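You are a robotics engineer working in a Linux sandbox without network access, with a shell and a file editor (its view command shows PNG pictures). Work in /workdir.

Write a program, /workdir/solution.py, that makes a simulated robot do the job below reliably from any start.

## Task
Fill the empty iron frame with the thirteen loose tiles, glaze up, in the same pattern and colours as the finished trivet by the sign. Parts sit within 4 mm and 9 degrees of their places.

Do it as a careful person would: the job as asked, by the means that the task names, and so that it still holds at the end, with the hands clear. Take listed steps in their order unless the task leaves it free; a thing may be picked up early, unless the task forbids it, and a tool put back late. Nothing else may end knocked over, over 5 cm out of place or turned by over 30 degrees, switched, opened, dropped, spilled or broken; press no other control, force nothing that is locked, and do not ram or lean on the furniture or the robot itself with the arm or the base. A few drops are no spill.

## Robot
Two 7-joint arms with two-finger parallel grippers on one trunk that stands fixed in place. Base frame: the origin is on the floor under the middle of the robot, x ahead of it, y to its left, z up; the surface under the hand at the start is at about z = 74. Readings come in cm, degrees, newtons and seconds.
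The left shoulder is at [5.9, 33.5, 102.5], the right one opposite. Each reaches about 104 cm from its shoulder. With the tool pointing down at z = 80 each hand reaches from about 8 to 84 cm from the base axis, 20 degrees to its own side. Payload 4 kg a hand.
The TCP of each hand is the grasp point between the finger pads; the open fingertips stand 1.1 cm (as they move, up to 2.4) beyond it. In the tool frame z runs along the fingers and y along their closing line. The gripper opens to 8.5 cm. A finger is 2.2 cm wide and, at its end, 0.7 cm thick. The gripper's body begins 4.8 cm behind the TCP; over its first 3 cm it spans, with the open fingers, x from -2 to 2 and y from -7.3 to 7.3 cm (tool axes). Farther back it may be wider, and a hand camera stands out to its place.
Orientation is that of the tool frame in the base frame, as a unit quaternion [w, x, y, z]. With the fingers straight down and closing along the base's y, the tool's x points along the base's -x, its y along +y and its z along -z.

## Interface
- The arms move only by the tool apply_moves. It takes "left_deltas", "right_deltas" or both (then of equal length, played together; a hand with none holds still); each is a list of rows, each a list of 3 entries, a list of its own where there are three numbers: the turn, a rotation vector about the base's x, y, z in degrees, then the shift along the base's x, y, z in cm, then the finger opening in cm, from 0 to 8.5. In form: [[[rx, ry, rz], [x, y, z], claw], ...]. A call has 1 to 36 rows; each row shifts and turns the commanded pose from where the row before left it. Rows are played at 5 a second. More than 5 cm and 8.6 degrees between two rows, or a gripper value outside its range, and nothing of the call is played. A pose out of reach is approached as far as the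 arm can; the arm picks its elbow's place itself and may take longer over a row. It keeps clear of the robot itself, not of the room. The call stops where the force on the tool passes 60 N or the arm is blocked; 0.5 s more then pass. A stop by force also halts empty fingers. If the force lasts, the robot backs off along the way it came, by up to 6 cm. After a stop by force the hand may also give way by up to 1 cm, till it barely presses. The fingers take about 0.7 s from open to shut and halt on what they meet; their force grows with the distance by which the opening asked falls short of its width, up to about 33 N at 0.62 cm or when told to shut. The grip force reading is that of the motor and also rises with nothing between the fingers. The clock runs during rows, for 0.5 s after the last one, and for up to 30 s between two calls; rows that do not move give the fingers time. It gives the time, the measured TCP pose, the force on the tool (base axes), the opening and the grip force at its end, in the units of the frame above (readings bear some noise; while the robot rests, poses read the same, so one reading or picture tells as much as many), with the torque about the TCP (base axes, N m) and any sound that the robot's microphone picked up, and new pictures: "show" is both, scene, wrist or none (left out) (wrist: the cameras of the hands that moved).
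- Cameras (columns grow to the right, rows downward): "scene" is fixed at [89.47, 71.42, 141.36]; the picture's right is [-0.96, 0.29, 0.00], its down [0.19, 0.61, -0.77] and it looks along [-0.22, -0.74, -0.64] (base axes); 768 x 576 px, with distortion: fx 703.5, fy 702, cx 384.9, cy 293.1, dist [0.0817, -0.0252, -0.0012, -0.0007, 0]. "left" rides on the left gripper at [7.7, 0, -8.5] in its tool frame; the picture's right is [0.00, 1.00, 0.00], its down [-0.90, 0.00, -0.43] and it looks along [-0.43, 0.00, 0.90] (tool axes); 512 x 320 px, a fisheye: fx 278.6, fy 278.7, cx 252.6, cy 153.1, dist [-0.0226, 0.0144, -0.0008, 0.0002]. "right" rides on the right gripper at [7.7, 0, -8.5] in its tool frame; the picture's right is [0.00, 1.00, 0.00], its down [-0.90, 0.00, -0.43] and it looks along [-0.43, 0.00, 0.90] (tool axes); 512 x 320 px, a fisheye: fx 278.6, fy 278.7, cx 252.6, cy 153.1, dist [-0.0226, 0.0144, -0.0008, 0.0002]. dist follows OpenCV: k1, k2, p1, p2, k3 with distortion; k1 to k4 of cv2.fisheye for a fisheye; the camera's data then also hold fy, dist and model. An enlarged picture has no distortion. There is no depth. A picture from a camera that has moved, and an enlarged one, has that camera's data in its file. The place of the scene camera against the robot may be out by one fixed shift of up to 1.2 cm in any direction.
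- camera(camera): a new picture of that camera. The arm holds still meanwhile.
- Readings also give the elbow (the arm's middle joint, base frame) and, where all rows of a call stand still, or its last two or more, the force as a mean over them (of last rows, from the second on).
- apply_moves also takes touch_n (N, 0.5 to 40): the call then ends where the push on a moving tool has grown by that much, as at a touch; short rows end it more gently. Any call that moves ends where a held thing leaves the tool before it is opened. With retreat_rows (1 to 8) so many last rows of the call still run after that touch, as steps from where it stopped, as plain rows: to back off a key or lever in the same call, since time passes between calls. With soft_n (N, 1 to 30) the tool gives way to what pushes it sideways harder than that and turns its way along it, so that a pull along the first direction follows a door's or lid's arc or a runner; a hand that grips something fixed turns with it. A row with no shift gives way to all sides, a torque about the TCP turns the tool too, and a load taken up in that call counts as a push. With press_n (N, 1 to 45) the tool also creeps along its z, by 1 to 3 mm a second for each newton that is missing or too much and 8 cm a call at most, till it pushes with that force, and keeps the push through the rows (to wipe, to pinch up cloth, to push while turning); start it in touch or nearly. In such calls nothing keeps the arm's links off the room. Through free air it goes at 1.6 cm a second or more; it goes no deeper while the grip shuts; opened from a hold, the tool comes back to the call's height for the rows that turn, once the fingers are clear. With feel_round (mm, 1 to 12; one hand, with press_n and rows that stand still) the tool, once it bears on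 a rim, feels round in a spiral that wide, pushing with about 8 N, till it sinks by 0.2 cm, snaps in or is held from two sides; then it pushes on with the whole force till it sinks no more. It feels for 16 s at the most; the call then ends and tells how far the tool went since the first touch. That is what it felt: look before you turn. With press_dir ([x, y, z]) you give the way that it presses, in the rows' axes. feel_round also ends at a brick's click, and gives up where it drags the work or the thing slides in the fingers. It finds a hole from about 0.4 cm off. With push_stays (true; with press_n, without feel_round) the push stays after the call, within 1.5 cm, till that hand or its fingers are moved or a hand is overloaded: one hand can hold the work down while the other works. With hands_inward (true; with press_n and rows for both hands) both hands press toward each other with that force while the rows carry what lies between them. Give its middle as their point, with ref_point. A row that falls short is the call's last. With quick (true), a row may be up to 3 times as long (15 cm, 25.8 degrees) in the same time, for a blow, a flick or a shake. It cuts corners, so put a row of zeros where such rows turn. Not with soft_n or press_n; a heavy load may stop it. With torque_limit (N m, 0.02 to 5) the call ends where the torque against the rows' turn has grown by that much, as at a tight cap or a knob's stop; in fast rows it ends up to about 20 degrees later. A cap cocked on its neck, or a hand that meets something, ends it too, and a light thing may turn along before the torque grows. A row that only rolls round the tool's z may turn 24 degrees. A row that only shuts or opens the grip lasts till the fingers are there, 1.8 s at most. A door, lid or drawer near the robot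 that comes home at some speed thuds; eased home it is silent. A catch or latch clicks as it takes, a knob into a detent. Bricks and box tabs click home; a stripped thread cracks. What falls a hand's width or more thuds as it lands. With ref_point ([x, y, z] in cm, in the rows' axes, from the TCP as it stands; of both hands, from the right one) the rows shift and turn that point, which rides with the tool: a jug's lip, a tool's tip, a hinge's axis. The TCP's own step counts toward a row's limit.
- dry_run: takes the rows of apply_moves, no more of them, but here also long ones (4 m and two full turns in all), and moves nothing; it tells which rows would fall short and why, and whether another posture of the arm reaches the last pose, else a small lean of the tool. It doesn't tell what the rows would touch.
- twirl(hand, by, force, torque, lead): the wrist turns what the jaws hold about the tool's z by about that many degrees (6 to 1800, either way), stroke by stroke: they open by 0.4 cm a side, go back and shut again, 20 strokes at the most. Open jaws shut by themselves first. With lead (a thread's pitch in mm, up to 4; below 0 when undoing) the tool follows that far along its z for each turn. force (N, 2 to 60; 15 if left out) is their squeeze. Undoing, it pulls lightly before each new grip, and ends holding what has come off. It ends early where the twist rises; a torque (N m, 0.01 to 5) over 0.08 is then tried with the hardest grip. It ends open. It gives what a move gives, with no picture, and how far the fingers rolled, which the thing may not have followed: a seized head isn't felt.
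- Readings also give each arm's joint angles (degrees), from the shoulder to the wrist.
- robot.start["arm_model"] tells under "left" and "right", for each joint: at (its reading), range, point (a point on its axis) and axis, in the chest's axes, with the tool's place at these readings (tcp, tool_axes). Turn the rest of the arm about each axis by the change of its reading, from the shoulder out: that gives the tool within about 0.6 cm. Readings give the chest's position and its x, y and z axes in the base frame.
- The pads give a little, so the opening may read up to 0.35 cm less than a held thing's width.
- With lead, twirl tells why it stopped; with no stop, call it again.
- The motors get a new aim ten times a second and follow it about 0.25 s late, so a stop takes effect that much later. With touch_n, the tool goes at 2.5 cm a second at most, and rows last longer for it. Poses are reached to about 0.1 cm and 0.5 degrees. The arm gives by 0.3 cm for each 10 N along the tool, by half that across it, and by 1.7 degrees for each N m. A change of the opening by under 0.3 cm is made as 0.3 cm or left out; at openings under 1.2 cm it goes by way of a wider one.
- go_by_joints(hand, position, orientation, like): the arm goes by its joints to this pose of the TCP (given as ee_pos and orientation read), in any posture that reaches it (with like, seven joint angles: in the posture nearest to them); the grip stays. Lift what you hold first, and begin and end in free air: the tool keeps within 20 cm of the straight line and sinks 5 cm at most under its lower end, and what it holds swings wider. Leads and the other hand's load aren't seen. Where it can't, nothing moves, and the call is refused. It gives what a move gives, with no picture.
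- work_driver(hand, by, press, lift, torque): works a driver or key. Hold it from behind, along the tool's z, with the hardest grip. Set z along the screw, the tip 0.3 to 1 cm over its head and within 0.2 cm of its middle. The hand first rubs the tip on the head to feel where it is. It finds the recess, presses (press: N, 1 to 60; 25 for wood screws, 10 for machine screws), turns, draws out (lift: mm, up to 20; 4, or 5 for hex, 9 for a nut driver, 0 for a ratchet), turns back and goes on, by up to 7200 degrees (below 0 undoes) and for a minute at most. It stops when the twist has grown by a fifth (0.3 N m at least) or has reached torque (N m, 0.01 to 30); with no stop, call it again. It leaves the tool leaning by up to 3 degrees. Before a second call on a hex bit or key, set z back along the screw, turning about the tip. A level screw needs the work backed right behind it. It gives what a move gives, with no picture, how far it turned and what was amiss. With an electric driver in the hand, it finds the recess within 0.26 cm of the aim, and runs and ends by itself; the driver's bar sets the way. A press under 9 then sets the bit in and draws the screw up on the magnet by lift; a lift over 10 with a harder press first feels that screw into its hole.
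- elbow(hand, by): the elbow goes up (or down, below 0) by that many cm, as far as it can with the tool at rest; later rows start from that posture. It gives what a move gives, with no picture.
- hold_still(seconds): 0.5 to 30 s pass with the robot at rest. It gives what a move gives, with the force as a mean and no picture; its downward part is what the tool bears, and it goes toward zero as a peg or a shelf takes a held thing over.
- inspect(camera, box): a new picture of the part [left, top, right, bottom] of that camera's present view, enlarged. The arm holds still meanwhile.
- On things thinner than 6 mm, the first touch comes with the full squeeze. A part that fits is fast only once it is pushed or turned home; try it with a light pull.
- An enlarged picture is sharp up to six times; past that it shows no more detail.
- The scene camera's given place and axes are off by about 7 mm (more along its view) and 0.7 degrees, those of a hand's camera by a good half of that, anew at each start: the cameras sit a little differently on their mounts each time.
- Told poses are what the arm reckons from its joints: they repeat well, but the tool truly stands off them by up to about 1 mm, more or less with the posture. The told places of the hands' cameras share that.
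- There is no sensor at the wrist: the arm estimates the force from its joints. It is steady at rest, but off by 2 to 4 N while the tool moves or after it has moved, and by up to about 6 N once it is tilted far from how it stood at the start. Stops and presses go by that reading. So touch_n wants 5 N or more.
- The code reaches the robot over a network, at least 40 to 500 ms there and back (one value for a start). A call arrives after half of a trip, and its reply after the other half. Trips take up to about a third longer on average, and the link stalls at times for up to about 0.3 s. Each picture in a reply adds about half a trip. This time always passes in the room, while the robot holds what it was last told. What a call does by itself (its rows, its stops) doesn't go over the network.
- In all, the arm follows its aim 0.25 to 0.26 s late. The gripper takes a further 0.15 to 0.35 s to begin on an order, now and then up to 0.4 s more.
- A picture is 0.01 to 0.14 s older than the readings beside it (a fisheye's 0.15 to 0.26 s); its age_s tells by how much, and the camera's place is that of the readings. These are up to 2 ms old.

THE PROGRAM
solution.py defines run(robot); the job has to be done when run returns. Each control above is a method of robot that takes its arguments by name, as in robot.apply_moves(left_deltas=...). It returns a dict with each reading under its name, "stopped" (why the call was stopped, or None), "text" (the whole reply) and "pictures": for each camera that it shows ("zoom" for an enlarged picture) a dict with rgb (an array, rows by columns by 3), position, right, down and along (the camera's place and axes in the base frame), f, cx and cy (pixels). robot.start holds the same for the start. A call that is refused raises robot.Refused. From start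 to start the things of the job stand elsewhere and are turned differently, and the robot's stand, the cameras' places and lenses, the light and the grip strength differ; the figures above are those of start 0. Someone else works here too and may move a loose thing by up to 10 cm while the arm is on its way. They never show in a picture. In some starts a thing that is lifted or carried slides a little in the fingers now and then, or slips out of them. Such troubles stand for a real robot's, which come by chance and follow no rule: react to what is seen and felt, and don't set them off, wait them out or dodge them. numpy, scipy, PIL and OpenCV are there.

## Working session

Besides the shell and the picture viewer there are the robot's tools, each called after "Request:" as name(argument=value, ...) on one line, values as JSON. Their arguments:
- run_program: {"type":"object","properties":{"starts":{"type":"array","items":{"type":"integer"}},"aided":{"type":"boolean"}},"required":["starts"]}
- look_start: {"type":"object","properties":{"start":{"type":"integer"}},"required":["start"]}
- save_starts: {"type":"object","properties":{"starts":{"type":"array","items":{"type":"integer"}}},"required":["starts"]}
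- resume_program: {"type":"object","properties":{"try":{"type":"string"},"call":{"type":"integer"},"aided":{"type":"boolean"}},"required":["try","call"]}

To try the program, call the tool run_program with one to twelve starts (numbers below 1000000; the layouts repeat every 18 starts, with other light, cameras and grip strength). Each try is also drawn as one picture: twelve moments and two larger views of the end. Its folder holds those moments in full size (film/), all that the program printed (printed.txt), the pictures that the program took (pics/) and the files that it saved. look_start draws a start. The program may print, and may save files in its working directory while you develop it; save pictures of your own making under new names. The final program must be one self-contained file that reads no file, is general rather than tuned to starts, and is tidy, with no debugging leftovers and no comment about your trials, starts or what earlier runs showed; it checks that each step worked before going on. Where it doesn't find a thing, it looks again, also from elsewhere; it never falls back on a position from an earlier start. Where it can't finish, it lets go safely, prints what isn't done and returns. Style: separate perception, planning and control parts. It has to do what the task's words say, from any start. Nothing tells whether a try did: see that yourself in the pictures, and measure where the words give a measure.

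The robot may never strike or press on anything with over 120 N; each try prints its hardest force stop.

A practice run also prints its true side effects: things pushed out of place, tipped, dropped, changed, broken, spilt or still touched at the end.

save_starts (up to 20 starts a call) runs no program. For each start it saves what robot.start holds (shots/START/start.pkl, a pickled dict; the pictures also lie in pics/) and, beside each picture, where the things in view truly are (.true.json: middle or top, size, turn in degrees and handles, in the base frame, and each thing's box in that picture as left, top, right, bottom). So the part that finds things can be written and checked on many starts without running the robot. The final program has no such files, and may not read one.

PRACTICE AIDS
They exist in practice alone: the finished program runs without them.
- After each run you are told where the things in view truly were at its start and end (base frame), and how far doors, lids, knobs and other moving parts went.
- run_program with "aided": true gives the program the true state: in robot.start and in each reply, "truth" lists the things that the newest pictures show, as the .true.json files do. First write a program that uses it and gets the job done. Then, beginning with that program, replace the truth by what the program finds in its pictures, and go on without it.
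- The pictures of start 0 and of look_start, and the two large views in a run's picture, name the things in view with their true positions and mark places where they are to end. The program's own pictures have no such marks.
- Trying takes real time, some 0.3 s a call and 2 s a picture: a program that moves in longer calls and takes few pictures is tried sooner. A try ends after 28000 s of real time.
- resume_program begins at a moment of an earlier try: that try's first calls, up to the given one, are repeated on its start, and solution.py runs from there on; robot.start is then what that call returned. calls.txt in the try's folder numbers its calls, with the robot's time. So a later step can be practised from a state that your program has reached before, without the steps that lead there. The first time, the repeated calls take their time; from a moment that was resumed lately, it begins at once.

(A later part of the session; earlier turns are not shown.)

```bash
cd /workdir && cat src/a_geometry.py src/b_perception.py
```

```text
"""Fill the empty iron frame with the thirteen loose tiles, in the pattern of the finished trivet.

Lengths are in cm and angles in degrees. A pose is a 4 x 4 matrix in the base frame.
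The file has five parts: geometry, perception, planning, control and the job itself.
"""
import collections
import contextlib
import functools
import itertools
from dataclasses import dataclass, field, replace

import cv2
import numpy as np
from scipy.ndimage import gaussian_filter1d, maximum_filter, maximum_filter1d
from scipy.optimize import least_squares, linear_sum_assignment
from scipy.spatial.transform import Rotation

# ======================================================================================
# Geometry: poses, the parts and the hand
# ======================================================================================


def rigid(rotation=None, position=(0.0, 0.0, 0.0)):
    pose = np.eye(4)
    if rotation is not None:
        pose[:3, :3] = rotation
    pose[:3, 3] = position
    return pose


def turn(rotation_vector):
    return Rotation.from_rotvec(rotation_vector, degrees=True).as_matrix()


def turn_vector(rotation):
    return Rotation.from_matrix(rotation).as_rotvec(degrees=True)


def flat_pose(x, y, z, yaw):
    return rigid(turn([0, 0, yaw]), (x, y, z))


def shifted(pose, shift):
    return rigid(pose[:3, :3], pose[:3, 3] + shift)


def raised(pose, height):
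    return shifted(pose, [0.0, 0.0, height])


def transform(pose, points):
    return np.asarray(points, float) @ pose[:3, :3].T + pose[:3, 3]


def yaw_of(pose):
    return np.degrees(np.arctan2(pose[1, 0] - pose[0, 1], pose[0, 0] + pose[1, 1]))


def tilt_of(pose):
    return np.degrees(np.arccos(np.clip(pose[2, 2], -1.0, 1.0)))


def levelled(pose, z):
    return flat_pose(pose[0, 3], pose[1, 3], z, yaw_of(pose))


def wrap(angle, period=360.0):
    return (angle + period / 2) % period - period / 2


def apart(pose, other):
    """Horizontal distance between two poses."""
    return float(np.linalg.norm(pose[:2, 3] - other[:2, 3]))


def polar(radius, angle):
    return radius * np.array([np.cos(np.radians(angle)), np.sin(np.radians(angle))])


def bearing_of(vector):
    return np.degrees(np.arctan2(vector[1], vector[0]))


def at_height(points, z):
    return np.column_stack([points, np.full(len(points), z)])


def inset(outline, distance):
    """A counter-clockwise outline with each side moved inward."""
    sides = np.roll(outline, -1, axis=0) - outline
    inward = sides[:, ::-1] * [-1, 1] / np.linalg.norm(sides, axis=1)[:, None]
    before = np.roll(inward, 1, axis=0)
    return outline + distance * (inward + before) / (1 + (inward * before).sum(axis=1))[:, None]


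# Each arm shifts its readings so that the table, which it finds by touch, lies at this height.
TABLE = 74.0

# The pattern is an eight-fold rosette in a square. Heights count from the table.
PATTERN_HALF = 7.0
STAR_RADIUS = 2.8
JOINT = 0.12
TILE_HEIGHT = 1.6
GLAZE_HEIGHT, GLAZE_BEVEL = 0.2, 0.05
FRAME_HALF, RIM_WIDTH = 7.56, 0.5
FRAME_UNDERSIDE, FRAME_FLOOR, FRAME_RIM = 1.0, 1.4, 2.3
MOSAIC_TOP = FRAME_FLOOR + TILE_HEIGHT


class Shape:
    """A flat part with its origin in its top face. From above it shows two rims: that face's own, `bevel` inside the
    outline, and the full outline `band` deeper. Marks lie along both, and the points of `face` well inside."""

    def __init__(self, name, outline, bevel, band, period, spacing=0.4):
        self.name, self.outline, self.period = name, outline, period
        self.radius = np.linalg.norm(outline, axis=1).max()
        self.face = at_height(self.grid(0.3, 0.3), 0.0)
        marks, upper = [], at_height(inset(outline, bevel), 0.0)
        for start, end, low in zip(upper, np.roll(upper, -1, axis=0), at_height(outline, -band)):
            length = np.linalg.norm(end - start)
            along = (end - start) / length
            count = max(2, int(length / spacing))
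            for place in 0.12 + (np.arange(count) + 0.5) * (length - 0.24) / count:
                point = start + place * along
                marks.append((point, low + along * ((point - low) @ along), along, (length - 0.24) / count))
        self.upper_marks, self.lower_marks, self.mark_directions, self.mark_lengths = map(np.array, zip(*marks))
        self.mark_normals = np.cross(self.mark_directions, [0.0, 0.0, 1.0])

    def depth_of(self, points):
        """How far points lie inside the outline."""
        contour = self.outline.astype(np.float32)
        return np.array([cv2.pointPolygonTest(contour, point, True) for point in points[:, :2].tolist()])

    def grid(self, spacing, margin):
        """The points of a square grid that lie at least `margin` inside the outline."""
        points = spacing * np.mgrid[-20:21, -20:21].reshape(2, -1).T
        return points[self.depth_of(points) >= margin]


class TileShape(Shape):
    """The tile that fills a cell of the pattern, glaze up. The points of `skin` cover the whole of it."""

    def __init__(self, name, cell, origin, period):
        super().__init__(name, inset(np.array(cell), JOINT / 2) - origin, GLAZE_BEVEL, GLAZE_HEIGHT, period)
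        self.middle = np.append(self.face[:, :2].mean(axis=0), -TILE_HEIGHT / 2)
        layer = np.vstack([self.outline, self.lower_marks[:, :2], self.grid(0.7, 0.3)])
        self.skin = np.vstack([at_height(layer, z) for z in np.linspace(0.0, -TILE_HEIGHT, 4)])

    def top(self, pose):
        return transform(pose, self.skin)[:, 2].max()

    def bottom(self, pose):
        return transform(pose, self.skin)[:, 2].min()

    def facets(self, spacing):
        """The surface in small pieces: their points, their normals scaled by their areas, and which are glazed."""
        face, rim = self.grid(spacing, 0.1), Shape(self.name, self.outline, 0.08, 0.0, self.period, spacing)
        layers = round(TILE_HEIGHT / spacing)
        depths, step = np.linspace(GLAZE_HEIGHT, TILE_HEIGHT, layers, endpoint=False, retstep=True)
        points = [at_height(face, 0.0), at_height(face, -TILE_HEIGHT)]
        points += [rim.upper_marks - [0.0, 0.0, depth + step / 2] for depth in depths]
        face_normals = np.tile([0.0, 0.0, cv2.contourArea(self.outline.astype(np.float32)) / len(face)], (len(face), 1))
        side_normals = rim.mark_normals * rim.mark_lengths[:, None] * step
        normals = np.vstack([face_normals, -face_normals] + [side_normals] * layers)
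        return np.vstack(points), normals, np.arange(len(normals)) < len(face)


def square(half):
    return half * np.array([[1.0, 1.0], [-1.0, 1.0], [-1.0, -1.0], [1.0, -1.0]])


NOTCH_RATIO = np.cos(np.pi / 4) / np.cos(np.pi / 8)
PETAL_ORIGIN, CORNER_ORIGIN = np.array([4.45, 0.0]), np.array([4.8, 4.8])
STAR = TileShape("star", [polar(STAR_RADIUS * (1 if k % 2 else NOTCH_RATIO), 22.5 * k) for k in range(16)],
                 origin=(0.0, 0.0), period=45)
PETAL = TileShape("petal", [polar(STAR_RADIUS * NOTCH_RATIO, 0), polar(STAR_RADIUS, -22.5),
                            polar(PATTERN_HALF * NOTCH_RATIO, -22.5), polar(PATTERN_HALF, 0),
                            polar(PATTERN_HALF * NOTCH_RATIO, 22.5), polar(STAR_RADIUS, 22.5)],
                  origin=PETAL_ORIGIN, period=360)
CORNER = TileShape("corner", [(PATTERN_HALF, PATTERN_HALF), polar(PATTERN_HALF, 90),
                              polar(PATTERN_HALF * NOTCH_RATIO, 67.5), polar(PATTERN_HALF, 45),
                              polar(PATTERN_HALF * NOTCH_RATIO, 22.5), polar(PATTERN_HALF, 0)],
                   origin=CORNER_ORIGIN, period=360)
FRAME = Shape("frame", square(FRAME_HALF), 0.0, FRAME_RIM - FRAME_UNDERSIDE, 90, 0.8)
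TILE_KINDS = ((CORNER, "white"), (STAR, "yellow"), (PETAL, "blue"), (PETAL, "green"))


def place_in_frame(origin, yaw):
    return flat_pose(0, 0, MOSAIC_TOP - FRAME_RIM, yaw) @ flat_pose(*origin, 0, 0)


def within_frame(frame, pose, margin=0.0):
    """Whether a pose lies over a frame."""
    return np.abs(transform(np.linalg.inv(frame), pose[:3, 3])[:2]).max() < FRAME_HALF + margin


def alike(shape, pose, other):
    """Of the poses in which a shape looks as it does in `pose`, the one nearest to `other`."""
    yaw = yaw_of(np.linalg.inv(pose) @ other)
    return pose @ flat_pose(0, 0, 0, yaw - wrap(yaw, shape.period))


PAD_HALF = 1.1
CAMERA_IN_TOOL = rigid(turn([0, -25.45, 0]) @ turn([0, 0, 90]), (7.7, 0.0, -8.5))


def fingertip_depth(opening):
    """How far the fingertips stand beyond the TCP."""
    return float(np.interp(opening, [0, 2, 3, 4, 5, 6, 8.5], [2.37, 2.36, 2.33, 2.22, 2.08, 1.87, 1.05]))


def tool_rotation(heading, lean, roll=0.0):
    """Fingers down; `heading` is the camera's side, toward which they lean. Their closing line dips by `roll`."""
    return Rotation.from_euler("ZXY", [heading, roll + 180, lean], degrees=True).as_matrix()


def tool_for_eye(eye, heading, lean):
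    """The pose of the tool that puts its camera at a point."""
    rotation = tool_rotation(heading, lean)
    return rigid(rotation, np.asarray(eye) - rotation @ CAMERA_IN_TOOL[:3, 3])


def heading_of(tool):
    return wrap(bearing_of(tool[:, 1]) + 90)


def eased(tool):
    """The tool without any roll or backward lean, which both strain the wrist."""
    lean = np.degrees(np.arctan2(tool[2, 0], -tool[2, 2]))
    return rigid(tool_rotation(heading_of(tool), max(lean, 0.0)), tool[:3, 3])


def backed_off(tool, distance):
    """The tool moved as steeply up as it can without a shift along its closing line."""
    way = np.array([0.0, 0.0, 1.0]) - tool[2, 1] * tool[:3, 1]
    return shifted(tool, distance * way / np.linalg.norm(way))


def hand_boxes(opening):
    """Boxes (low corner, high corner) in the tool frame that hold the gripper's body, its camera and its fingers."""
    tip, gap = fingertip_depth(opening), opening / 2
    boxes = [((-3.8, -4.3, -14.0), (3.8, 4.3, -6.5)), ((-2.0, -7.3, -9.0), (2.0, 7.3, -4.8)),
             ((-6.7, -3.0, -14.0), (-3.8, 3.0, -8.8)), ((6.0, -3.0, -14.0), (10.5, 3.0, -6.5))]
    for x, inner, outer, near, far in ((1.15, gap + 0.05, gap + 0.8, tip - 4.0, tip),
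                                       (1.2, gap + 0.6, gap + 1.4, tip - 4.0, tip - 1.3),
                                       (1.5, gap + 0.05, gap + 1.7, -7.0, tip - 3.5),
                                       (2.0, min(gap, 0.6 * gap + 0.6), gap + 2.9, -7.0, tip - 4.7),
                                       (1.6, gap + 2.0, min(gap + 5.0, 7.3), -7.0, tip - 5.6)):
        boxes += [((-x, inner, near), (x, outer, far)), ((-x, -outer, near), (x, -inner, far))]
    return np.array(boxes)


# ======================================================================================
# Perception
# ======================================================================================

# Spread of a first guess along x, y, z (cm) and about them (degrees).
LEVEL = (1.0, 1.0, 0.3, 0.1, 0.1, 10.0)
FREE = (1.0, 1.0, 1.0, 10.0, 10.0, 10.0)
SEATED = (1.0, 1.0, 0.02, 0.1, 0.1, 10.0)
TINTS = {"blue": 0.25, "green": 0.15, "yellow": 1.1, "white": 4.5, "clay": 0.22}
PETAL_COLOURS = ("blue", "green")
GLAZES = (*PETAL_COLOURS, "yellow", "white")
RESTING_HEIGHTS = TABLE + np.array([TILE_HEIGHT, MOSAIC_TOP, MOSAIC_TOP + TILE_HEIGHT])
TILTS = [turn(np.append(polar(tilt, bearing), 0.0))
         for tilt, count in ((0, 1), (20, 6), (38, 9), (58, 13)) for bearing in np.arange(count) * 360 / count]
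# Stages of the search for a tile in any pose: how many poses are kept, their steps, the steps' size and the facets'.
SOLID_SEARCH = ((3000, 6, 0.8, 0.8), (600, 20, 0.5, 0.8), (100, 60, 0.25, 0.55), (12, 150, 0.08, 0.3))
FAINT_SCORE, FAIR_SCORE, SURE_SCORE = 0.35, 0.5, 0.68
LEVEL_TILT = 6.0


class View:
    """An enlarged picture of a hand's camera, with the camera's corrected pose."""

    def __init__(self, picture, lift, mount, opening):
        axes = np.column_stack([picture[name] for name in ("right", "down", "along")])
        self.told = raised(rigid(Rotation.from_matrix(axes).as_matrix(), picture["position"]), lift)
        self.pose = self.told @ mount
        self.focal, self.centre = picture["f"], np.array([picture["cx"], picture["cy"]])
        self.rgb = np.asarray(picture["rgb"], np.float32)
        self.light = 255 * (self.rgb / 255) ** 2.1  # edges blur evenly to both sides on this scale
        self.opening = opening

    def project(self, points):
        local = (points - self.pose[:3, 3]) @ self.pose[:3, :3]
        return self.centre + self.focal * local[..., :2] / np.maximum(local[..., 2:], 1e-3)

    def level_plane(self, z):
        """The level plane at height z, with its origin on the camera's axis."""
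        return rigid(None, self.pose[:3, 3] + self.pose[:3, 2] * (z - self.pose[2, 3]) / self.pose[2, 2])

    def settled(self, pose, z):
        """The level pose at height z that lies on the same line of sight."""
        eye = self.pose[:3, 3]
        return flat_pose(*(eye + (pose[:3, 3] - eye) * (z - eye[2]) / (pose[2, 3] - eye[2])), yaw_of(pose))

    def slant(self, plane):
        """The angle between a plane's normal and the way to the camera."""
        way = self.pose[:3, 3] - plane[:3, 3]
        return np.degrees(np.arccos(np.clip(plane[:3, 2] @ way / np.linalg.norm(way), -1.0, 1.0)))

    def pixels_per_cm(self, point):
        return self.focal / max((point - self.pose[:3, 3]) @ self.pose[:3, 2], 1.0)

    @staticmethod
    def sample(pixels, image):
        return cv2.remap(image, pixels.astype(np.float32), None, cv2.INTER_LINEAR, borderMode=cv2.BORDER_REPLICATE)

    def sees(self, points):
        """Which points lie in the picture and are not behind the hand."""
        pixels = self.project(points)
        inside = np.all((pixels > 3) & (pixels < np.array(self.rgb.shape[1::-1]) - 4), axis=1)
        to_tool = CAMERA_IN_TOOL @ np.linalg.inv(self.told)
        eye = transform(to_tool, self.pose[:3, 3])
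        rays = transform(to_tool, points) - eye + 1e-9
        cuts = (hand_boxes(self.opening)[None] - eye) / rays[:, None, None]
        enter, leave = cuts.min(axis=2).max(axis=2), cuts.max(axis=2).min(axis=2)
        return inside & ~((enter < leave) & (enter > 0) & (enter < 1)).any(axis=1)

    def colours_at(self, points):
        """The picture's colours at those points that it shows."""
        pixels = self.project(points)[self.sees(points)]
        return self.sample(pixels[None], self.rgb)[0] if len(pixels) else np.zeros((0, 3), np.float32)

    def face_on(self, plane, half, step):
        """A plane, `half` steps to each side of its origin, as a picture: columns along its x, rows along its y."""
        columns, rows = np.meshgrid(*[step * np.arange(-half, half + 1)] * 2)
        points = transform(plane, np.dstack([columns, rows, np.zeros(rows.shape)]))
        shrink = step * self.pixels_per_cm(plane[:3, 3])
        return self.sample(self.project(points), cv2.GaussianBlur(self.rgb, (0, 0), max(0.4 * shrink, 0.3)))


@dataclass
class Fit:
    """A shape laid over a picture: the share of its outline that is `seen`, the share of that which lies on edges,
< truncated lines 337-509 >
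...se[:3, :3] @ tile[:3, :3].T) / [0.6, 0.6, 0.15])
        return np.concatenate(parts)

    result = least_squares(errors, [0.0] * 6 + [*poses[0][:2, 3], yaw_of(poses[0])], loss="soft_l1")
    return rigid(turn(result.x[3:6]), result.x[:3]), float(np.abs(result.fun[6:]).max())


@dataclass(eq=False)
class Tile:
    shape: Shape
    colour: str
    pose: np.ndarray
    score: float = 1.0

    def __str__(self):
        return f"{self.colour} {self.shape.name}"

    def lies_as(self, other, distance=0.9):
        """Whether another sighting shows the same tile, level, in about the same place."""
        return (self.colour == other.colour and np.linalg.norm(self.pose[:3, 3] - other.pose[:3, 3]) < distance
                and abs(wrap(yaw_of(self.pose) - yaw_of(other.pose), self.shape.period)) < 12.0
                and tilt_of(other.pose) < LEVEL_TILT)


@dataclass(eq=False)
class Slot:
    """The place of one tile in the frame. Slots are filled in the order of their `rank`.
    An `askew` one counts as filled for now, though its tile lies farther off than it should."""
    shape: Shape
    colour: str
    place: np.ndarray
    rank: int
    filled: bool = False
    askew: bool = False

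    def takes(self, tile):
        return self.shape is tile.shape and self.colour == tile.colour

    def misfit(self, frame, pose):
        """How far a pose is from this slot: sideways, in turn, in height and in tilt."""
        goal = frame @ self.place
        return np.abs([apart(pose, goal), wrap(yaw_of(pose) - yaw_of(goal), self.shape.period),
                       pose[2, 3] - goal[2, 3], tilt_of(pose)])

    def holds(self, frame, pose, roughly=False):
        sideways = [0.7, 14.0] if roughly or self.askew else [0.32, 7.0]
        return bool(np.all(self.misfit(frame, pose) < [*sideways, 0.25, 4.5]))


@dataclass
class Scene:
    """What is known of the table: the frame to fill, the finished trivet and the tiles not yet in place."""
    frame: np.ndarray = None
    trivet: np.ndarray = None
    slots: list = field(default_factory=list)
    loose: list = field(default_factory=list)

    def open_slots(self):
        return [slot for slot in self.slots if not slot.filled]

    def is_astray(self, tile):
        """Whether a loose tile lies otherwise than flat on the table."""
        return (tilt_of(tile.pose) > LEVEL_TILT or tile.pose[2, 3] > TABLE + TILE_HEIGHT + 0.7
                or within_frame(self.frame, tile.pose, 1.0))

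    def strays(self):
        return [tile for tile in self.loose if self.is_astray(tile)]

    def unseen(self, *held):
        """The kinds of tile that have more open slots than known tiles."""
        lack = collections.Counter((slot.shape, slot.colour) for slot in self.open_slots())
        return list(lack - collections.Counter((tile.shape, tile.colour) for tile in [*self.loose, *held]))

    def skyline(self, *held):
        """The height of the highest thing on the table. An unseen tile might stand on edge on the mosaic."""
        least = TABLE + MOSAIC_TOP + (2 * STAR_RADIUS if self.unseen(*held) else 0.0)
        return max([least] + [tile.shape.top(tile.pose) for tile in self.loose])

    def known_poses(self, colour):
        """Where the tiles of a colour are known to lie, loose or in the frame."""
        return ([tile.pose for tile in self.loose if tile.colour == colour]
                + [self.frame @ slot.place for slot in self.slots if slot.filled and slot.colour == colour])


def sight_tiles(view, plane, radius, step):
    """What may be tiles near a plane. Those with a sure score lie about in it, and in full view."""
    tiles = [Tile(shape, colour, pose, score) for shape, colour in TILE_KINDS
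             for score, pose in match_outline(view, shape, colour, plane, radius, step)
             if score > FAINT_SCORE and view.sees(transform(pose, shape.upper_marks)).mean() > 0.9]
    return [tile for tile in tiles if tile.score > SURE_SCORE
            or share(face_colours(view, tile.shape, tile.pose), tile.colour) > 0.5]


def sight_clay(view):
    """Patches nearly under the camera, as (area, place), that show more bare clay than a level tile's sides can."""
    plane, step = rigid(None, (*view.pose[:2, 3], TABLE + MOSAIC_TOP)), 0.1
    half = int(0.7 * (view.pose[2, 3] - plane[2, 3]) / step)
    image = cv2.GaussianBlur(view.face_on(plane, half, step), (0, 0), 1.0)
    lit = image[..., 0] > 0.6 * np.median(image)
    mask = (lit & (tint(image, "clay") > TINTS["clay"]) & (tint(image, "yellow") < 0.7)).astype(np.uint8)
    mask = cv2.morphologyEx(mask, cv2.MORPH_OPEN, cv2.getStructuringElement(cv2.MORPH_ELLIPSE, (11, 11)))
    _, _, stats, middles = cv2.connectedComponentsWithStats(mask)
    patches = [(area * step ** 2, shifted(plane, [*step * offset, 0.0]))
               for area, offset in zip(stats[1:, cv2.CC_STAT_AREA], middles[1:] - half)
               if np.linalg.norm(offset) < half]
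    return [(area, place) for area, place in patches if view.sees(place[None, :3, 3])[0]]


def distinct(tiles):
    """One sighting of each tile; earlier ones in the list win."""
    kept = []
    for tile in tiles:
        if not any(other.colour == tile.colour and apart(other.pose, tile.pose) < 2.0 for other in kept):
            kept.append(tile)
    return kept


def likeliest(sightings, known):
    """Sightings, best first, that tiles of their kind at `known` poses don't explain."""
    def worth(tile):
        face = transform(tile.pose, tile.shape.face)
        covered = sum(np.mean(tile.shape.depth_of(transform(np.linalg.inv(pose), face)) > 0) for pose in known)
        return tile.score - 0.3 * covered

    return sorted((tile for tile in sightings if worth(tile) > FAINT_SCORE), key=worth, reverse=True)


def fit_tile(view, tile, radius, others=()):
    """The best fit of a tile, tilted in any way, near where it is thought to be and not on one of the `others`."""
    def is_new(pose):
        return all(apart(pose, other) > 1.0 for other in others)

    def best_of(guesses):
        fits = [fit_outline(view, tile.shape, guess, FREE) for guess in guesses]
        fits = [fit for fit in fits if fit.seen > 0.3 and is_new(fit.pose) and may_show(view, tile, fit.pose)]
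        fits = [fit for fit in fits if view.slant(fit.pose) < 68.0]
        return max(fits, key=lambda fit: fit.support, default=Fit(tile.shape, tile.pose))

    def best_matches(planes, colour, step, count):
        hits = [hit for plane in planes for hit in match_outline(view, tile.shape, colour, plane, radius, step)]
        return [pose for _, pose in sorted(hits, key=lambda hit: -hit[0]) if is_new(pose)][:count]

    best = best_of([tile.pose] + [pose for colour in sorted({tile.colour, "white"})  # glare can whiten any glaze
                                  for pose in best_matches([tile.pose], colour, 0.1, 1)])
    if best.support < 0.85:
        planes = [rigid(tilt, view.settled(tile.pose, tile.pose[2, 3] + rise)[:3, 3])
                  for tilt in TILTS for rise in (-1.1, 0.0, 1.1)]
        planes = [plane for plane in planes if view.slant(plane) < 62.0]
        tilted = best_of([best.pose] + best_matches(planes, tile.colour, 0.15, 8))
        if tilted.support > best.support + 0.08:
            return tilted
    return best


def level_if_likely(view, free, guess, heights):
    """The pose of a free fit, made level and set at one of `heights`, unless the picture says otherwise."""
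    level = max((fit_outline(view, free.shape, pose, LEVEL) for pose in (levelled(free.pose, free.pose[2, 3]), guess)
                 if tilt_of(pose) < 2.0), key=lambda fit: fit.support)
    doubt = 0.017 * np.linalg.norm(level.pose[:3, 3] - view.pose[:3, 3])
    height = next((z for z in heights if abs(z - level.pose[2, 3]) < doubt), None)
    allowance = 0.03 if height is None else 0.1 / free.seen ** 2
    if level.support < free.support - allowance or apart(level.pose, free.pose) > 1.0 or tilt_of(free.pose) > 30:
        return free.pose
    return view.settled(level.pose, height or level.pose[2, 3])


def locate_tile(view, tile, radius=1.0, heights=RESTING_HEIGHTS, others=(), support=0.75):
    """The exact pose of a tile whose glaze shows, or None."""
    free = fit_tile(view, tile, radius, others)
    if free.support < support:
        return None
    pose = alike(tile.shape, level_if_likely(view, free, tile.pose, heights), tile.pose)
    return pose if tile.shape.bottom(pose) > TABLE - 0.7 else None


def evidence(view, tile, others):
    """A picture in two layers that tell, from -1 to 1, how well each pixel would suit a tile's clay and its glaze.
    Deep shade tells nothing, and neither does white, nor the glaze of `others` of the same colour."""
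    rgb = cv2.GaussianBlur(view.rgb, (0, 0), 1.0)
    lit, clay, own = rgb.max(axis=2) > 0.4 * np.median(rgb), shows(rgb, "clay"), shows(rgb, tile.colour)
    foreign = np.any([shows(rgb, colour) for colour in TINTS if colour not in (tile.colour, "white")], axis=0)
    against = np.maximum(foreign, 0.5 * (lit & ~own & (tile.colour != "white")))
    in_favour = (own & (tile.colour != "white")).astype(np.uint8)
    for pose in others:
        outline = view.project(transform(pose, at_height(inset(tile.shape.outline, -0.2), 0.0)))
        cv2.fillPoly(in_favour, [np.rint(outline.clip(-1e4, 1e4)).astype(np.int32)], 0)
    return np.dstack([lit * np.where(clay, 1.0, -1.0), in_favour - against]).astype(np.float32)


def match_solid(views, tile, others=()):
    """Search all ways in which a tile may lie near a place for the one that best explains several views.
    Gives the tile, scored by the share of it that looks as it should, and the area of that share."""
    shape, place, random = tile.shape, tile.pose[:3, 3], np.random.default_rng(0)
    rotations = Rotation.random(SOLID_SEARCH[0][0], random).as_matrix()
    middles = place + random.uniform(-1.0, 1.0, (len(rotations), 3)) * [1.5, 1.5, 2.0]
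    scores, sharp = np.zeros(len(rotations)), [evidence(view, tile, others) for view in views]
    for count, steps, size, spacing in SOLID_SEARCH:
        points, normals, glazed = shape.facets(spacing)
        pictures = [cv2.GaussianBlur(picture, (0, 0), (size / 2 + 0.03) * view.pixels_per_cm(place))
                    for view, picture in zip(views, sharp)]
        best = np.argsort(-scores)[:count]
        rotations, middles, scores, totals = rotations[best], middles[best], np.full(count, -np.inf), np.zeros(count)
        for step in range(steps):
            tried_rotations = turn(random.normal(size=(count, 3)) * 14 * size * (step > 0)) @ rotations
            tried_middles = middles + random.normal(size=(count, 3)) * size / 2 * (step > 0)
            placed = (points - shape.middle) @ tried_rotations.transpose(0, 2, 1) + tried_middles[:, None]
            score = -20.0 * (np.maximum(TABLE - placed[..., 2].min(axis=1), 0.0)
                             + np.maximum(np.linalg.norm((tried_middles - place)[:, :2], axis=1) - 3.0, 0.0))
            total = np.zeros(count)
            for view, picture in zip(views, pictures):
                way = (view.pose[:3, 3] - place) / np.linalg.norm(view.pose[:3, 3] - place)
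                areas = np.maximum(way @ tried_rotations @ normals.T, 0.0) / len(views)
                values = view.sample(view.project(placed), picture)
                score += (areas * np.where(glazed, values[..., 1], values[..., 0])).sum(axis=1)
                total += areas @ (~glazed | (tile.colour != "white"))
            better = score > scores
            rotations[better], middles[better] = tried_rotations[better], tried_middles[better]
            scores[better], totals[better] = score[better], total[better]
    best = scores.argmax()
    pose = rigid(rotations[best], middles[best] - rotations[best] @ shape.middle)
    return replace(tile, pose=pose, score=scores[best] / totals[best]), scores[best]


def glance_at_slot(view, frame, slot):
    """Whether a slot, seen from high above, is "bare", holds its tile ("seated"), or is "unclear"."""
    pixels = face_colours(view, slot.shape, frame @ slot.place)
    if sum(share(pixels, colour) for colour in GLAZES) < 0.1 and len(pixels):
        return "bare"
    fit = fit_outline(view, slot.shape, frame @ slot.place, SEATED)
    seated = share(pixels, slot.colour) > 0.95 and fit.support > 0.6 and slot.holds(frame, fit.pose)
    return "seated" if seated else "unclear"


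def locate_frame(view, guess, radius):
    """The exact pose of the frame, if it lies within `radius` of a guess; else None."""
    guesses = [pose for _, pose in match_outline(view, FRAME, "iron", guess, radius, 0.2)[:1]] + [guess]
    fits = [fit_outline(view, FRAME, pose, LEVEL, reach) for pose in guesses for reach in (0.3, 0.9)]
    best = max(fits, key=lambda fit: fit.strength * fit.seen)
    if best.support < 0.7 or best.seen < 0.2 or abs(best.pose[2, 3] - TABLE - FRAME_RIM) > 0.5:
        return None
    return view.settled(alike(FRAME, best.pose, guess), TABLE + FRAME_RIM)


def frame_stands_at(view, frame):
    """Whether the frame's sides, in both directions, show about where they should."""
    points, _, _, strengths = edge_offsets(view, FRAME, frame, 0.5)
    visible = view.sees(points) & ~behind_mosaic(view, frame, points)
    along_x = np.abs(FRAME.mark_directions[:, 0]) > 0.5
    return all(np.mean(strengths[marks] > 0.2) > 0.3 for marks in (visible & along_x, visible & ~along_x)
               if marks.sum() > 6)


def read_trivets(view, stars):
    """For each star with a whole rosette round it: the pose of that trivet's frame and its petals' colours."""
    for star in stars:
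        middle = raised(view.settled(star, TABLE + MOSAIC_TOP), FRAME_RIM - MOSAIC_TOP)
        choices = [middle, middle @ flat_pose(0, 0, 0, 45)]
        petals = [face_colours(view, PETAL, middle @ place_in_frame(PETAL_ORIGIN, 45 * k)) for k in range(8)]
        corners = [np.concatenate([face_colours(view, CORNER, frame @ place_in_frame(CORNER_ORIGIN, 90 * k))
                                   for k in range(4)]) for frame in choices]
        if min(map(len, petals)) < 20 or min(map(len, corners)) < 100:
            continue
        shades = np.array([[np.percentile(tint(petal, colour), 25) for colour in PETAL_COLOURS] for petal in petals])
        if shades.max(axis=1).min() > 0.15:
            turned = int(np.argmax([np.mean(tint(corner, "white")) for corner in corners]))
            yield choices[turned], [PETAL_COLOURS[k] for k in np.roll(shades.argmax(axis=1), -turned)]


def make_slots(petal_colours):
    """Corners and star go in while there is room to set them down; the petals are then guided by them."""
    return ([Slot(CORNER, "white", place_in_frame(CORNER_ORIGIN, 90 * k), 0) for k in range(4)]
            + [Slot(STAR, "yellow", place_in_frame((0.0, 0.0), 0), 1)]
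            + [Slot(PETAL, colour, place_in_frame(PETAL_ORIGIN, 45 * k), 3 - k % 2)
               for k, colour in enumerate(petal_colours)])
```

```bash
cd /workdir && sed -n 80,260p src/b_perception.py
```

```text
@dataclass
class Fit:
    """A shape laid over a picture: the share of its outline that is `seen`, the share of that which lies on edges,
    and the same weighted by their strength."""
    shape: Shape
    pose: np.ndarray
    seen: float = 0.0
    support: float = 0.0
    strength: float = 0.0


def edge_strength(slopes, profiles):
    return slopes / (slopes + 0.054 * (maximum_filter1d(profiles.mean(axis=2), 13, axis=1) + 10))


def glaze_response(profiles, window, steps_per_cm, bands):
    """How much each step of outward profiles looks like the rim of a glaze: plain inside, its side `bands` wide."""
    edges = edge_strength(np.linalg.norm(gaussian_filter1d(profiles, 1.4, axis=1, order=1), axis=2), profiles)
    inner = int(max(0.15 * steps_per_cm, 4))
    second = np.array([np.interp(window + band, np.arange(len(row)), row) for band, row in zip(bands, edges)])
    clutter = maximum_filter1d(edges, inner, axis=1)[:, window - 7 - inner // 2]
    return (edges[:, window] + second - clutter) / 2


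def rim_response(profiles, window, steps_per_cm):
    """The same for the frame's outer edge: sharper than a shadow, and with no other edge a rim's width farther out."""
    grey = profiles.mean(axis=2)
    fine, coarse = (gaussian_filter1d(grey, width, axis=1, order=1) for width in (1.4, 0.15 * steps_per_cm))
    edges = edge_strength(2.5 * np.maximum(fine - np.maximum(coarse, 0), 0), profiles)
    beyond = maximum_filter1d(edges, int(0.25 * steps_per_cm) + 1, axis=1)[:, window + int(RIM_WIDTH * steps_per_cm)]
    return edges[:, window] * (1 - beyond)


def edge_offsets(view, shape, pose, reach):
    """For each mark on the outline: its point, outward normal, the best edge along it, and that edge's strength."""
    upper, lower = transform(pose, shape.upper_marks), transform(pose, shape.lower_marks)
    half_runs = shape.mark_directions @ pose[:3, :3].T * shape.mark_lengths[:, None] / 2
    runs = (view.project(upper + half_runs) - view.project(upper - half_runs)) / 2
    normals = runs[:, ::-1] * [-1, 1] / np.maximum(np.linalg.norm(runs, axis=1), 1e-6)[:, None]
    bands = 2 * ((view.project(lower) - view.project(upper)) * normals).sum(axis=1).clip(0.0, 60.0)
    points = np.where(bands[:, None] > 0, lower, upper) if shape is FRAME else upper

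    steps_per_cm = 2 * view.pixels_per_cm(pose[:3, 3])
    span = int(max(reach * steps_per_cm, 3))
    lead = span + int(0.7 * steps_per_cm + bands.max()) + 16
    steps = np.arange(-lead, lead + 1) / 2
    pixels = (view.project(points)[:, None, None] + steps[None, None, :, None] * normals[:, None, None]
              + np.linspace(-1, 1, 7)[None, :, None, None] * runs[:, None, None])
    profiles = view.sample(pixels.reshape(-1, len(steps), 2), view.light).reshape(len(points), 7, -1, 3).mean(axis=1)
    window = np.arange(lead - span, lead + span + 1)
    response = (rim_response(profiles, window, steps_per_cm) if shape is FRAME
                else glaze_response(profiles, window, steps_per_cm, bands))
    response = response - 0.03 * np.linspace(-1, 1, len(window)) ** 2
    best = response[:, 1:-1].argmax(axis=1) + 1
    before, peak, after = (response[np.arange(len(best)), best + k] for k in (-1, 0, 1))
    fraction = ((after - before) / (2 * np.maximum(2 * peak - before - after, 1e-6))).clip(-1, 1)
    is_peak = (peak >= before) & (peak >= after)
    return points, normals, steps[window[best]] + fraction / 2, np.where(is_peak, peak, 0.0)


def behind_mosaic(view, frame, points):
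    """Which points of a frame's outline its tiles may hide."""
    rays = view.pose[:3, 3] - points
    crossings = points + rays * (TABLE + MOSAIC_TOP - points[:, 2:]) / rays[:, 2:]
    return np.abs(transform(np.linalg.inv(frame), crossings)[:, :2]).max(axis=1) < PATTERN_HALF + 0.1


def fit_outline(view, shape, guess, spread, reach=0.3):
    """Move a shape from a guess, at most about `reach` away, until its outline lies on the picture's edges."""
    pose, prior = guess.copy(), np.diag(1 / np.array(spread) ** 2)
    for width in (reach, 0.6 * reach, 0.3 * reach, 0.06, 0.04):
        points, normals, offsets, strengths = edge_offsets(view, shape, pose, width)
        visible = view.sees(points) & ~(behind_mosaic(view, pose, points) if shape is FRAME else np.False_)
        usable = visible & (strengths > 0.12)
        scale = view.pixels_per_cm(pose[:3, 3])
        moves = [np.eye(3)[k] for k in range(3)] + [np.cross(np.radians(np.eye(3)[k]), points - pose[:3, 3])
                                                    for k in range(3)]
        jacobian = np.column_stack([((view.project(points + 0.01 * move) - view.project(points)) * normals).sum(axis=1)
                                    for move in moves]) / 0.01
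        drift = np.concatenate([pose[:3, 3] - guess[:3, 3], turn_vector(pose[:3, :3] @ guess[:3, :3].T)])
        step, tolerance = np.zeros(6), max(0.02 * scale, 0.8)
        for cutoff in np.geomspace(max(width * scale, tolerance), tolerance, 6):
            weights = usable / (1 + ((offsets - jacobian @ step) / cutoff) ** 2) ** 2 / tolerance ** 2
            step = np.linalg.solve((jacobian.T * weights) @ jacobian + prior,
                                   (jacobian.T * weights) @ offsets - prior @ drift)
        pose = rigid(turn(step[3:]) @ pose[:3, :3], pose[:3, 3] + step[:3])
    on_edge = usable & (np.abs(offsets - jacobian @ step) < 1.5 * tolerance)
    count = max(visible.sum(), 1)
    return Fit(shape, pose, visible.mean(), on_edge.sum() / count, strengths[on_edge].sum() / count)


def tint(rgb, colour):
    """How much each pixel looks like a colour, on a scale that doesn't depend on the exposure."""
    red, green, blue = np.moveaxis(np.log(np.asarray(rgb, np.float32) + 12), -1, 0)
    if colour == "blue":
        return blue - np.maximum(red, green)
    if colour == "green":
        return green - np.maximum(red, blue)
    if colour == "yellow":
        return np.minimum(red, green) - blue
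    if colour == "white":
        return np.minimum(red, np.minimum(green, blue))
    if colour == "clay":
        return red - green
    return -0.25 * np.maximum(red, np.maximum(green, blue))


def match_outline(view, shape, colour, plane, radius, step):
    """Scores and poses in a plane, up to `radius` from its origin, where the shape encloses that colour; best first."""
    margin, count = int(shape.radius / step) + 2, 2 * int(radius / step) + 1
    image = cv2.GaussianBlur(tint(view.face_on(plane, count // 2 + margin, step), colour), (0, 0), 0.7)
    slopes = np.array([cv2.Sobel(image, -1, 1, 0), cv2.Sobel(image, -1, 0, 1)]) / 8
    slopes /= np.sqrt((slopes ** 2).sum(axis=0) + 0.06 ** 2)
    best, best_yaw = np.full((count, count), -1.0, np.float32), np.zeros((count, count))
    for yaw in np.linspace(0, shape.period, int(np.radians(shape.period) * shape.radius / step / 1.3), endpoint=False):
        rotation = turn([0, 0, yaw])[:2, :2]
        cells = np.rint(shape.upper_marks[:, :2] @ rotation.T / step).astype(int) + margin
        inward = (-shape.mark_normals[:, :2] @ rotation.T / len(cells)).astype(np.float32)
        score = np.zeros((count, count), np.float32)
        for (column, row), (along_x, along_y) in zip(cells, inward):
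            part = slopes[:, row:row + count, column:column + count]
            score += along_x * part[0] + along_y * part[1]
        better = score > best
        best[better], best_yaw[better] = score[better], yaw
    rows, columns = np.nonzero((best == maximum_filter(best, int(2.0 / step) | 1)) & (best > 0.25))
    offsets = step * (np.arange(count) - count // 2)
    return [(score, plane @ flat_pose(offsets[column], offsets[row], 0, best_yaw[row, column]))
            for score, row, column in sorted(zip(best[rows, columns], rows, columns), reverse=True)]


def face_colours(view, shape, pose):
    return view.colours_at(transform(pose, shape.face))


def side_colours(view, shape, pose):
    """The picture's colours on those sides of a tile that point both up and toward the camera."""
    points = transform(pose, at_height(shape.lower_marks[:, :2], -TILE_HEIGHT / 2))
    normals = shape.mark_normals @ pose[:3, :3].T
    rays = view.pose[:3, 3] - points
    facing = (normals * rays).sum(axis=1) > 0.3 * np.linalg.norm(rays, axis=1)
    return view.colours_at(points[facing & (normals[:, 2] > 0.25)])


def shows(rgb, colour):
    """Which pixels show a colour. Yellow also has the tint of clay, and both are as bright as white."""
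    others = {"clay": ["yellow"], "white": ["clay"]}.get(colour, [])
    return np.all([tint(rgb, colour) > TINTS[colour]] + [tint(rgb, other) <= TINTS[other] for other in others], axis=0)


def share(pixels, colour):
    return float(np.mean(shows(pixels, colour))) if len(pixels) else 0.0


def may_show(view, tile, pose):
    """Whether a pose's face has the tile's colour, or glare, and its raised sides are of clay.
    In the shade, white shows only as a lack of colour."""
    face, sides = face_colours(view, tile.shape, pose), side_colours(view, tile.shape, pose)
    if len(sides) > 3 and share(sides, "clay") < 0.5:
        return False
    if tile.colour == "white":
        return sum(share(face, colour) for colour in TINTS if colour != "white") < 0.4
    return share(face, tile.colour) + share(face, "white") > 0.6


def solve_mount(views, poses, z):
    """From several views of one tile at height z: the camera's offset from its told place, and the worst misfit."""
    in_camera = [np.linalg.inv(view.pose) @ pose for view, pose in zip(views, poses)]

    def errors(values):
        mount, tile = rigid(turn(values[3:6]), values[:3]), flat_pose(*values[6:8], z, values[8])
        parts = [values[:6] / 0.4]
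        for view, seen in zip(views, in_camera):
            camera = view.told @ mount
            pose = camera @ seen
            parts.append((pose[:3, 3] - tile[:3, 3]) @ camera[:3, :3] / [0.02, 0.02, 0.06])
            parts.append(turn_vector(pose[:3, :3] @ tile[:3, :3].T) / [0.6, 0.6, 0.15])
        return np.concatenate(parts)

    result = least_squares(errors, [0.0] * 6 + [*poses[0][:2, 3], yaw_of(poses[0])], loss="soft_l1")
```

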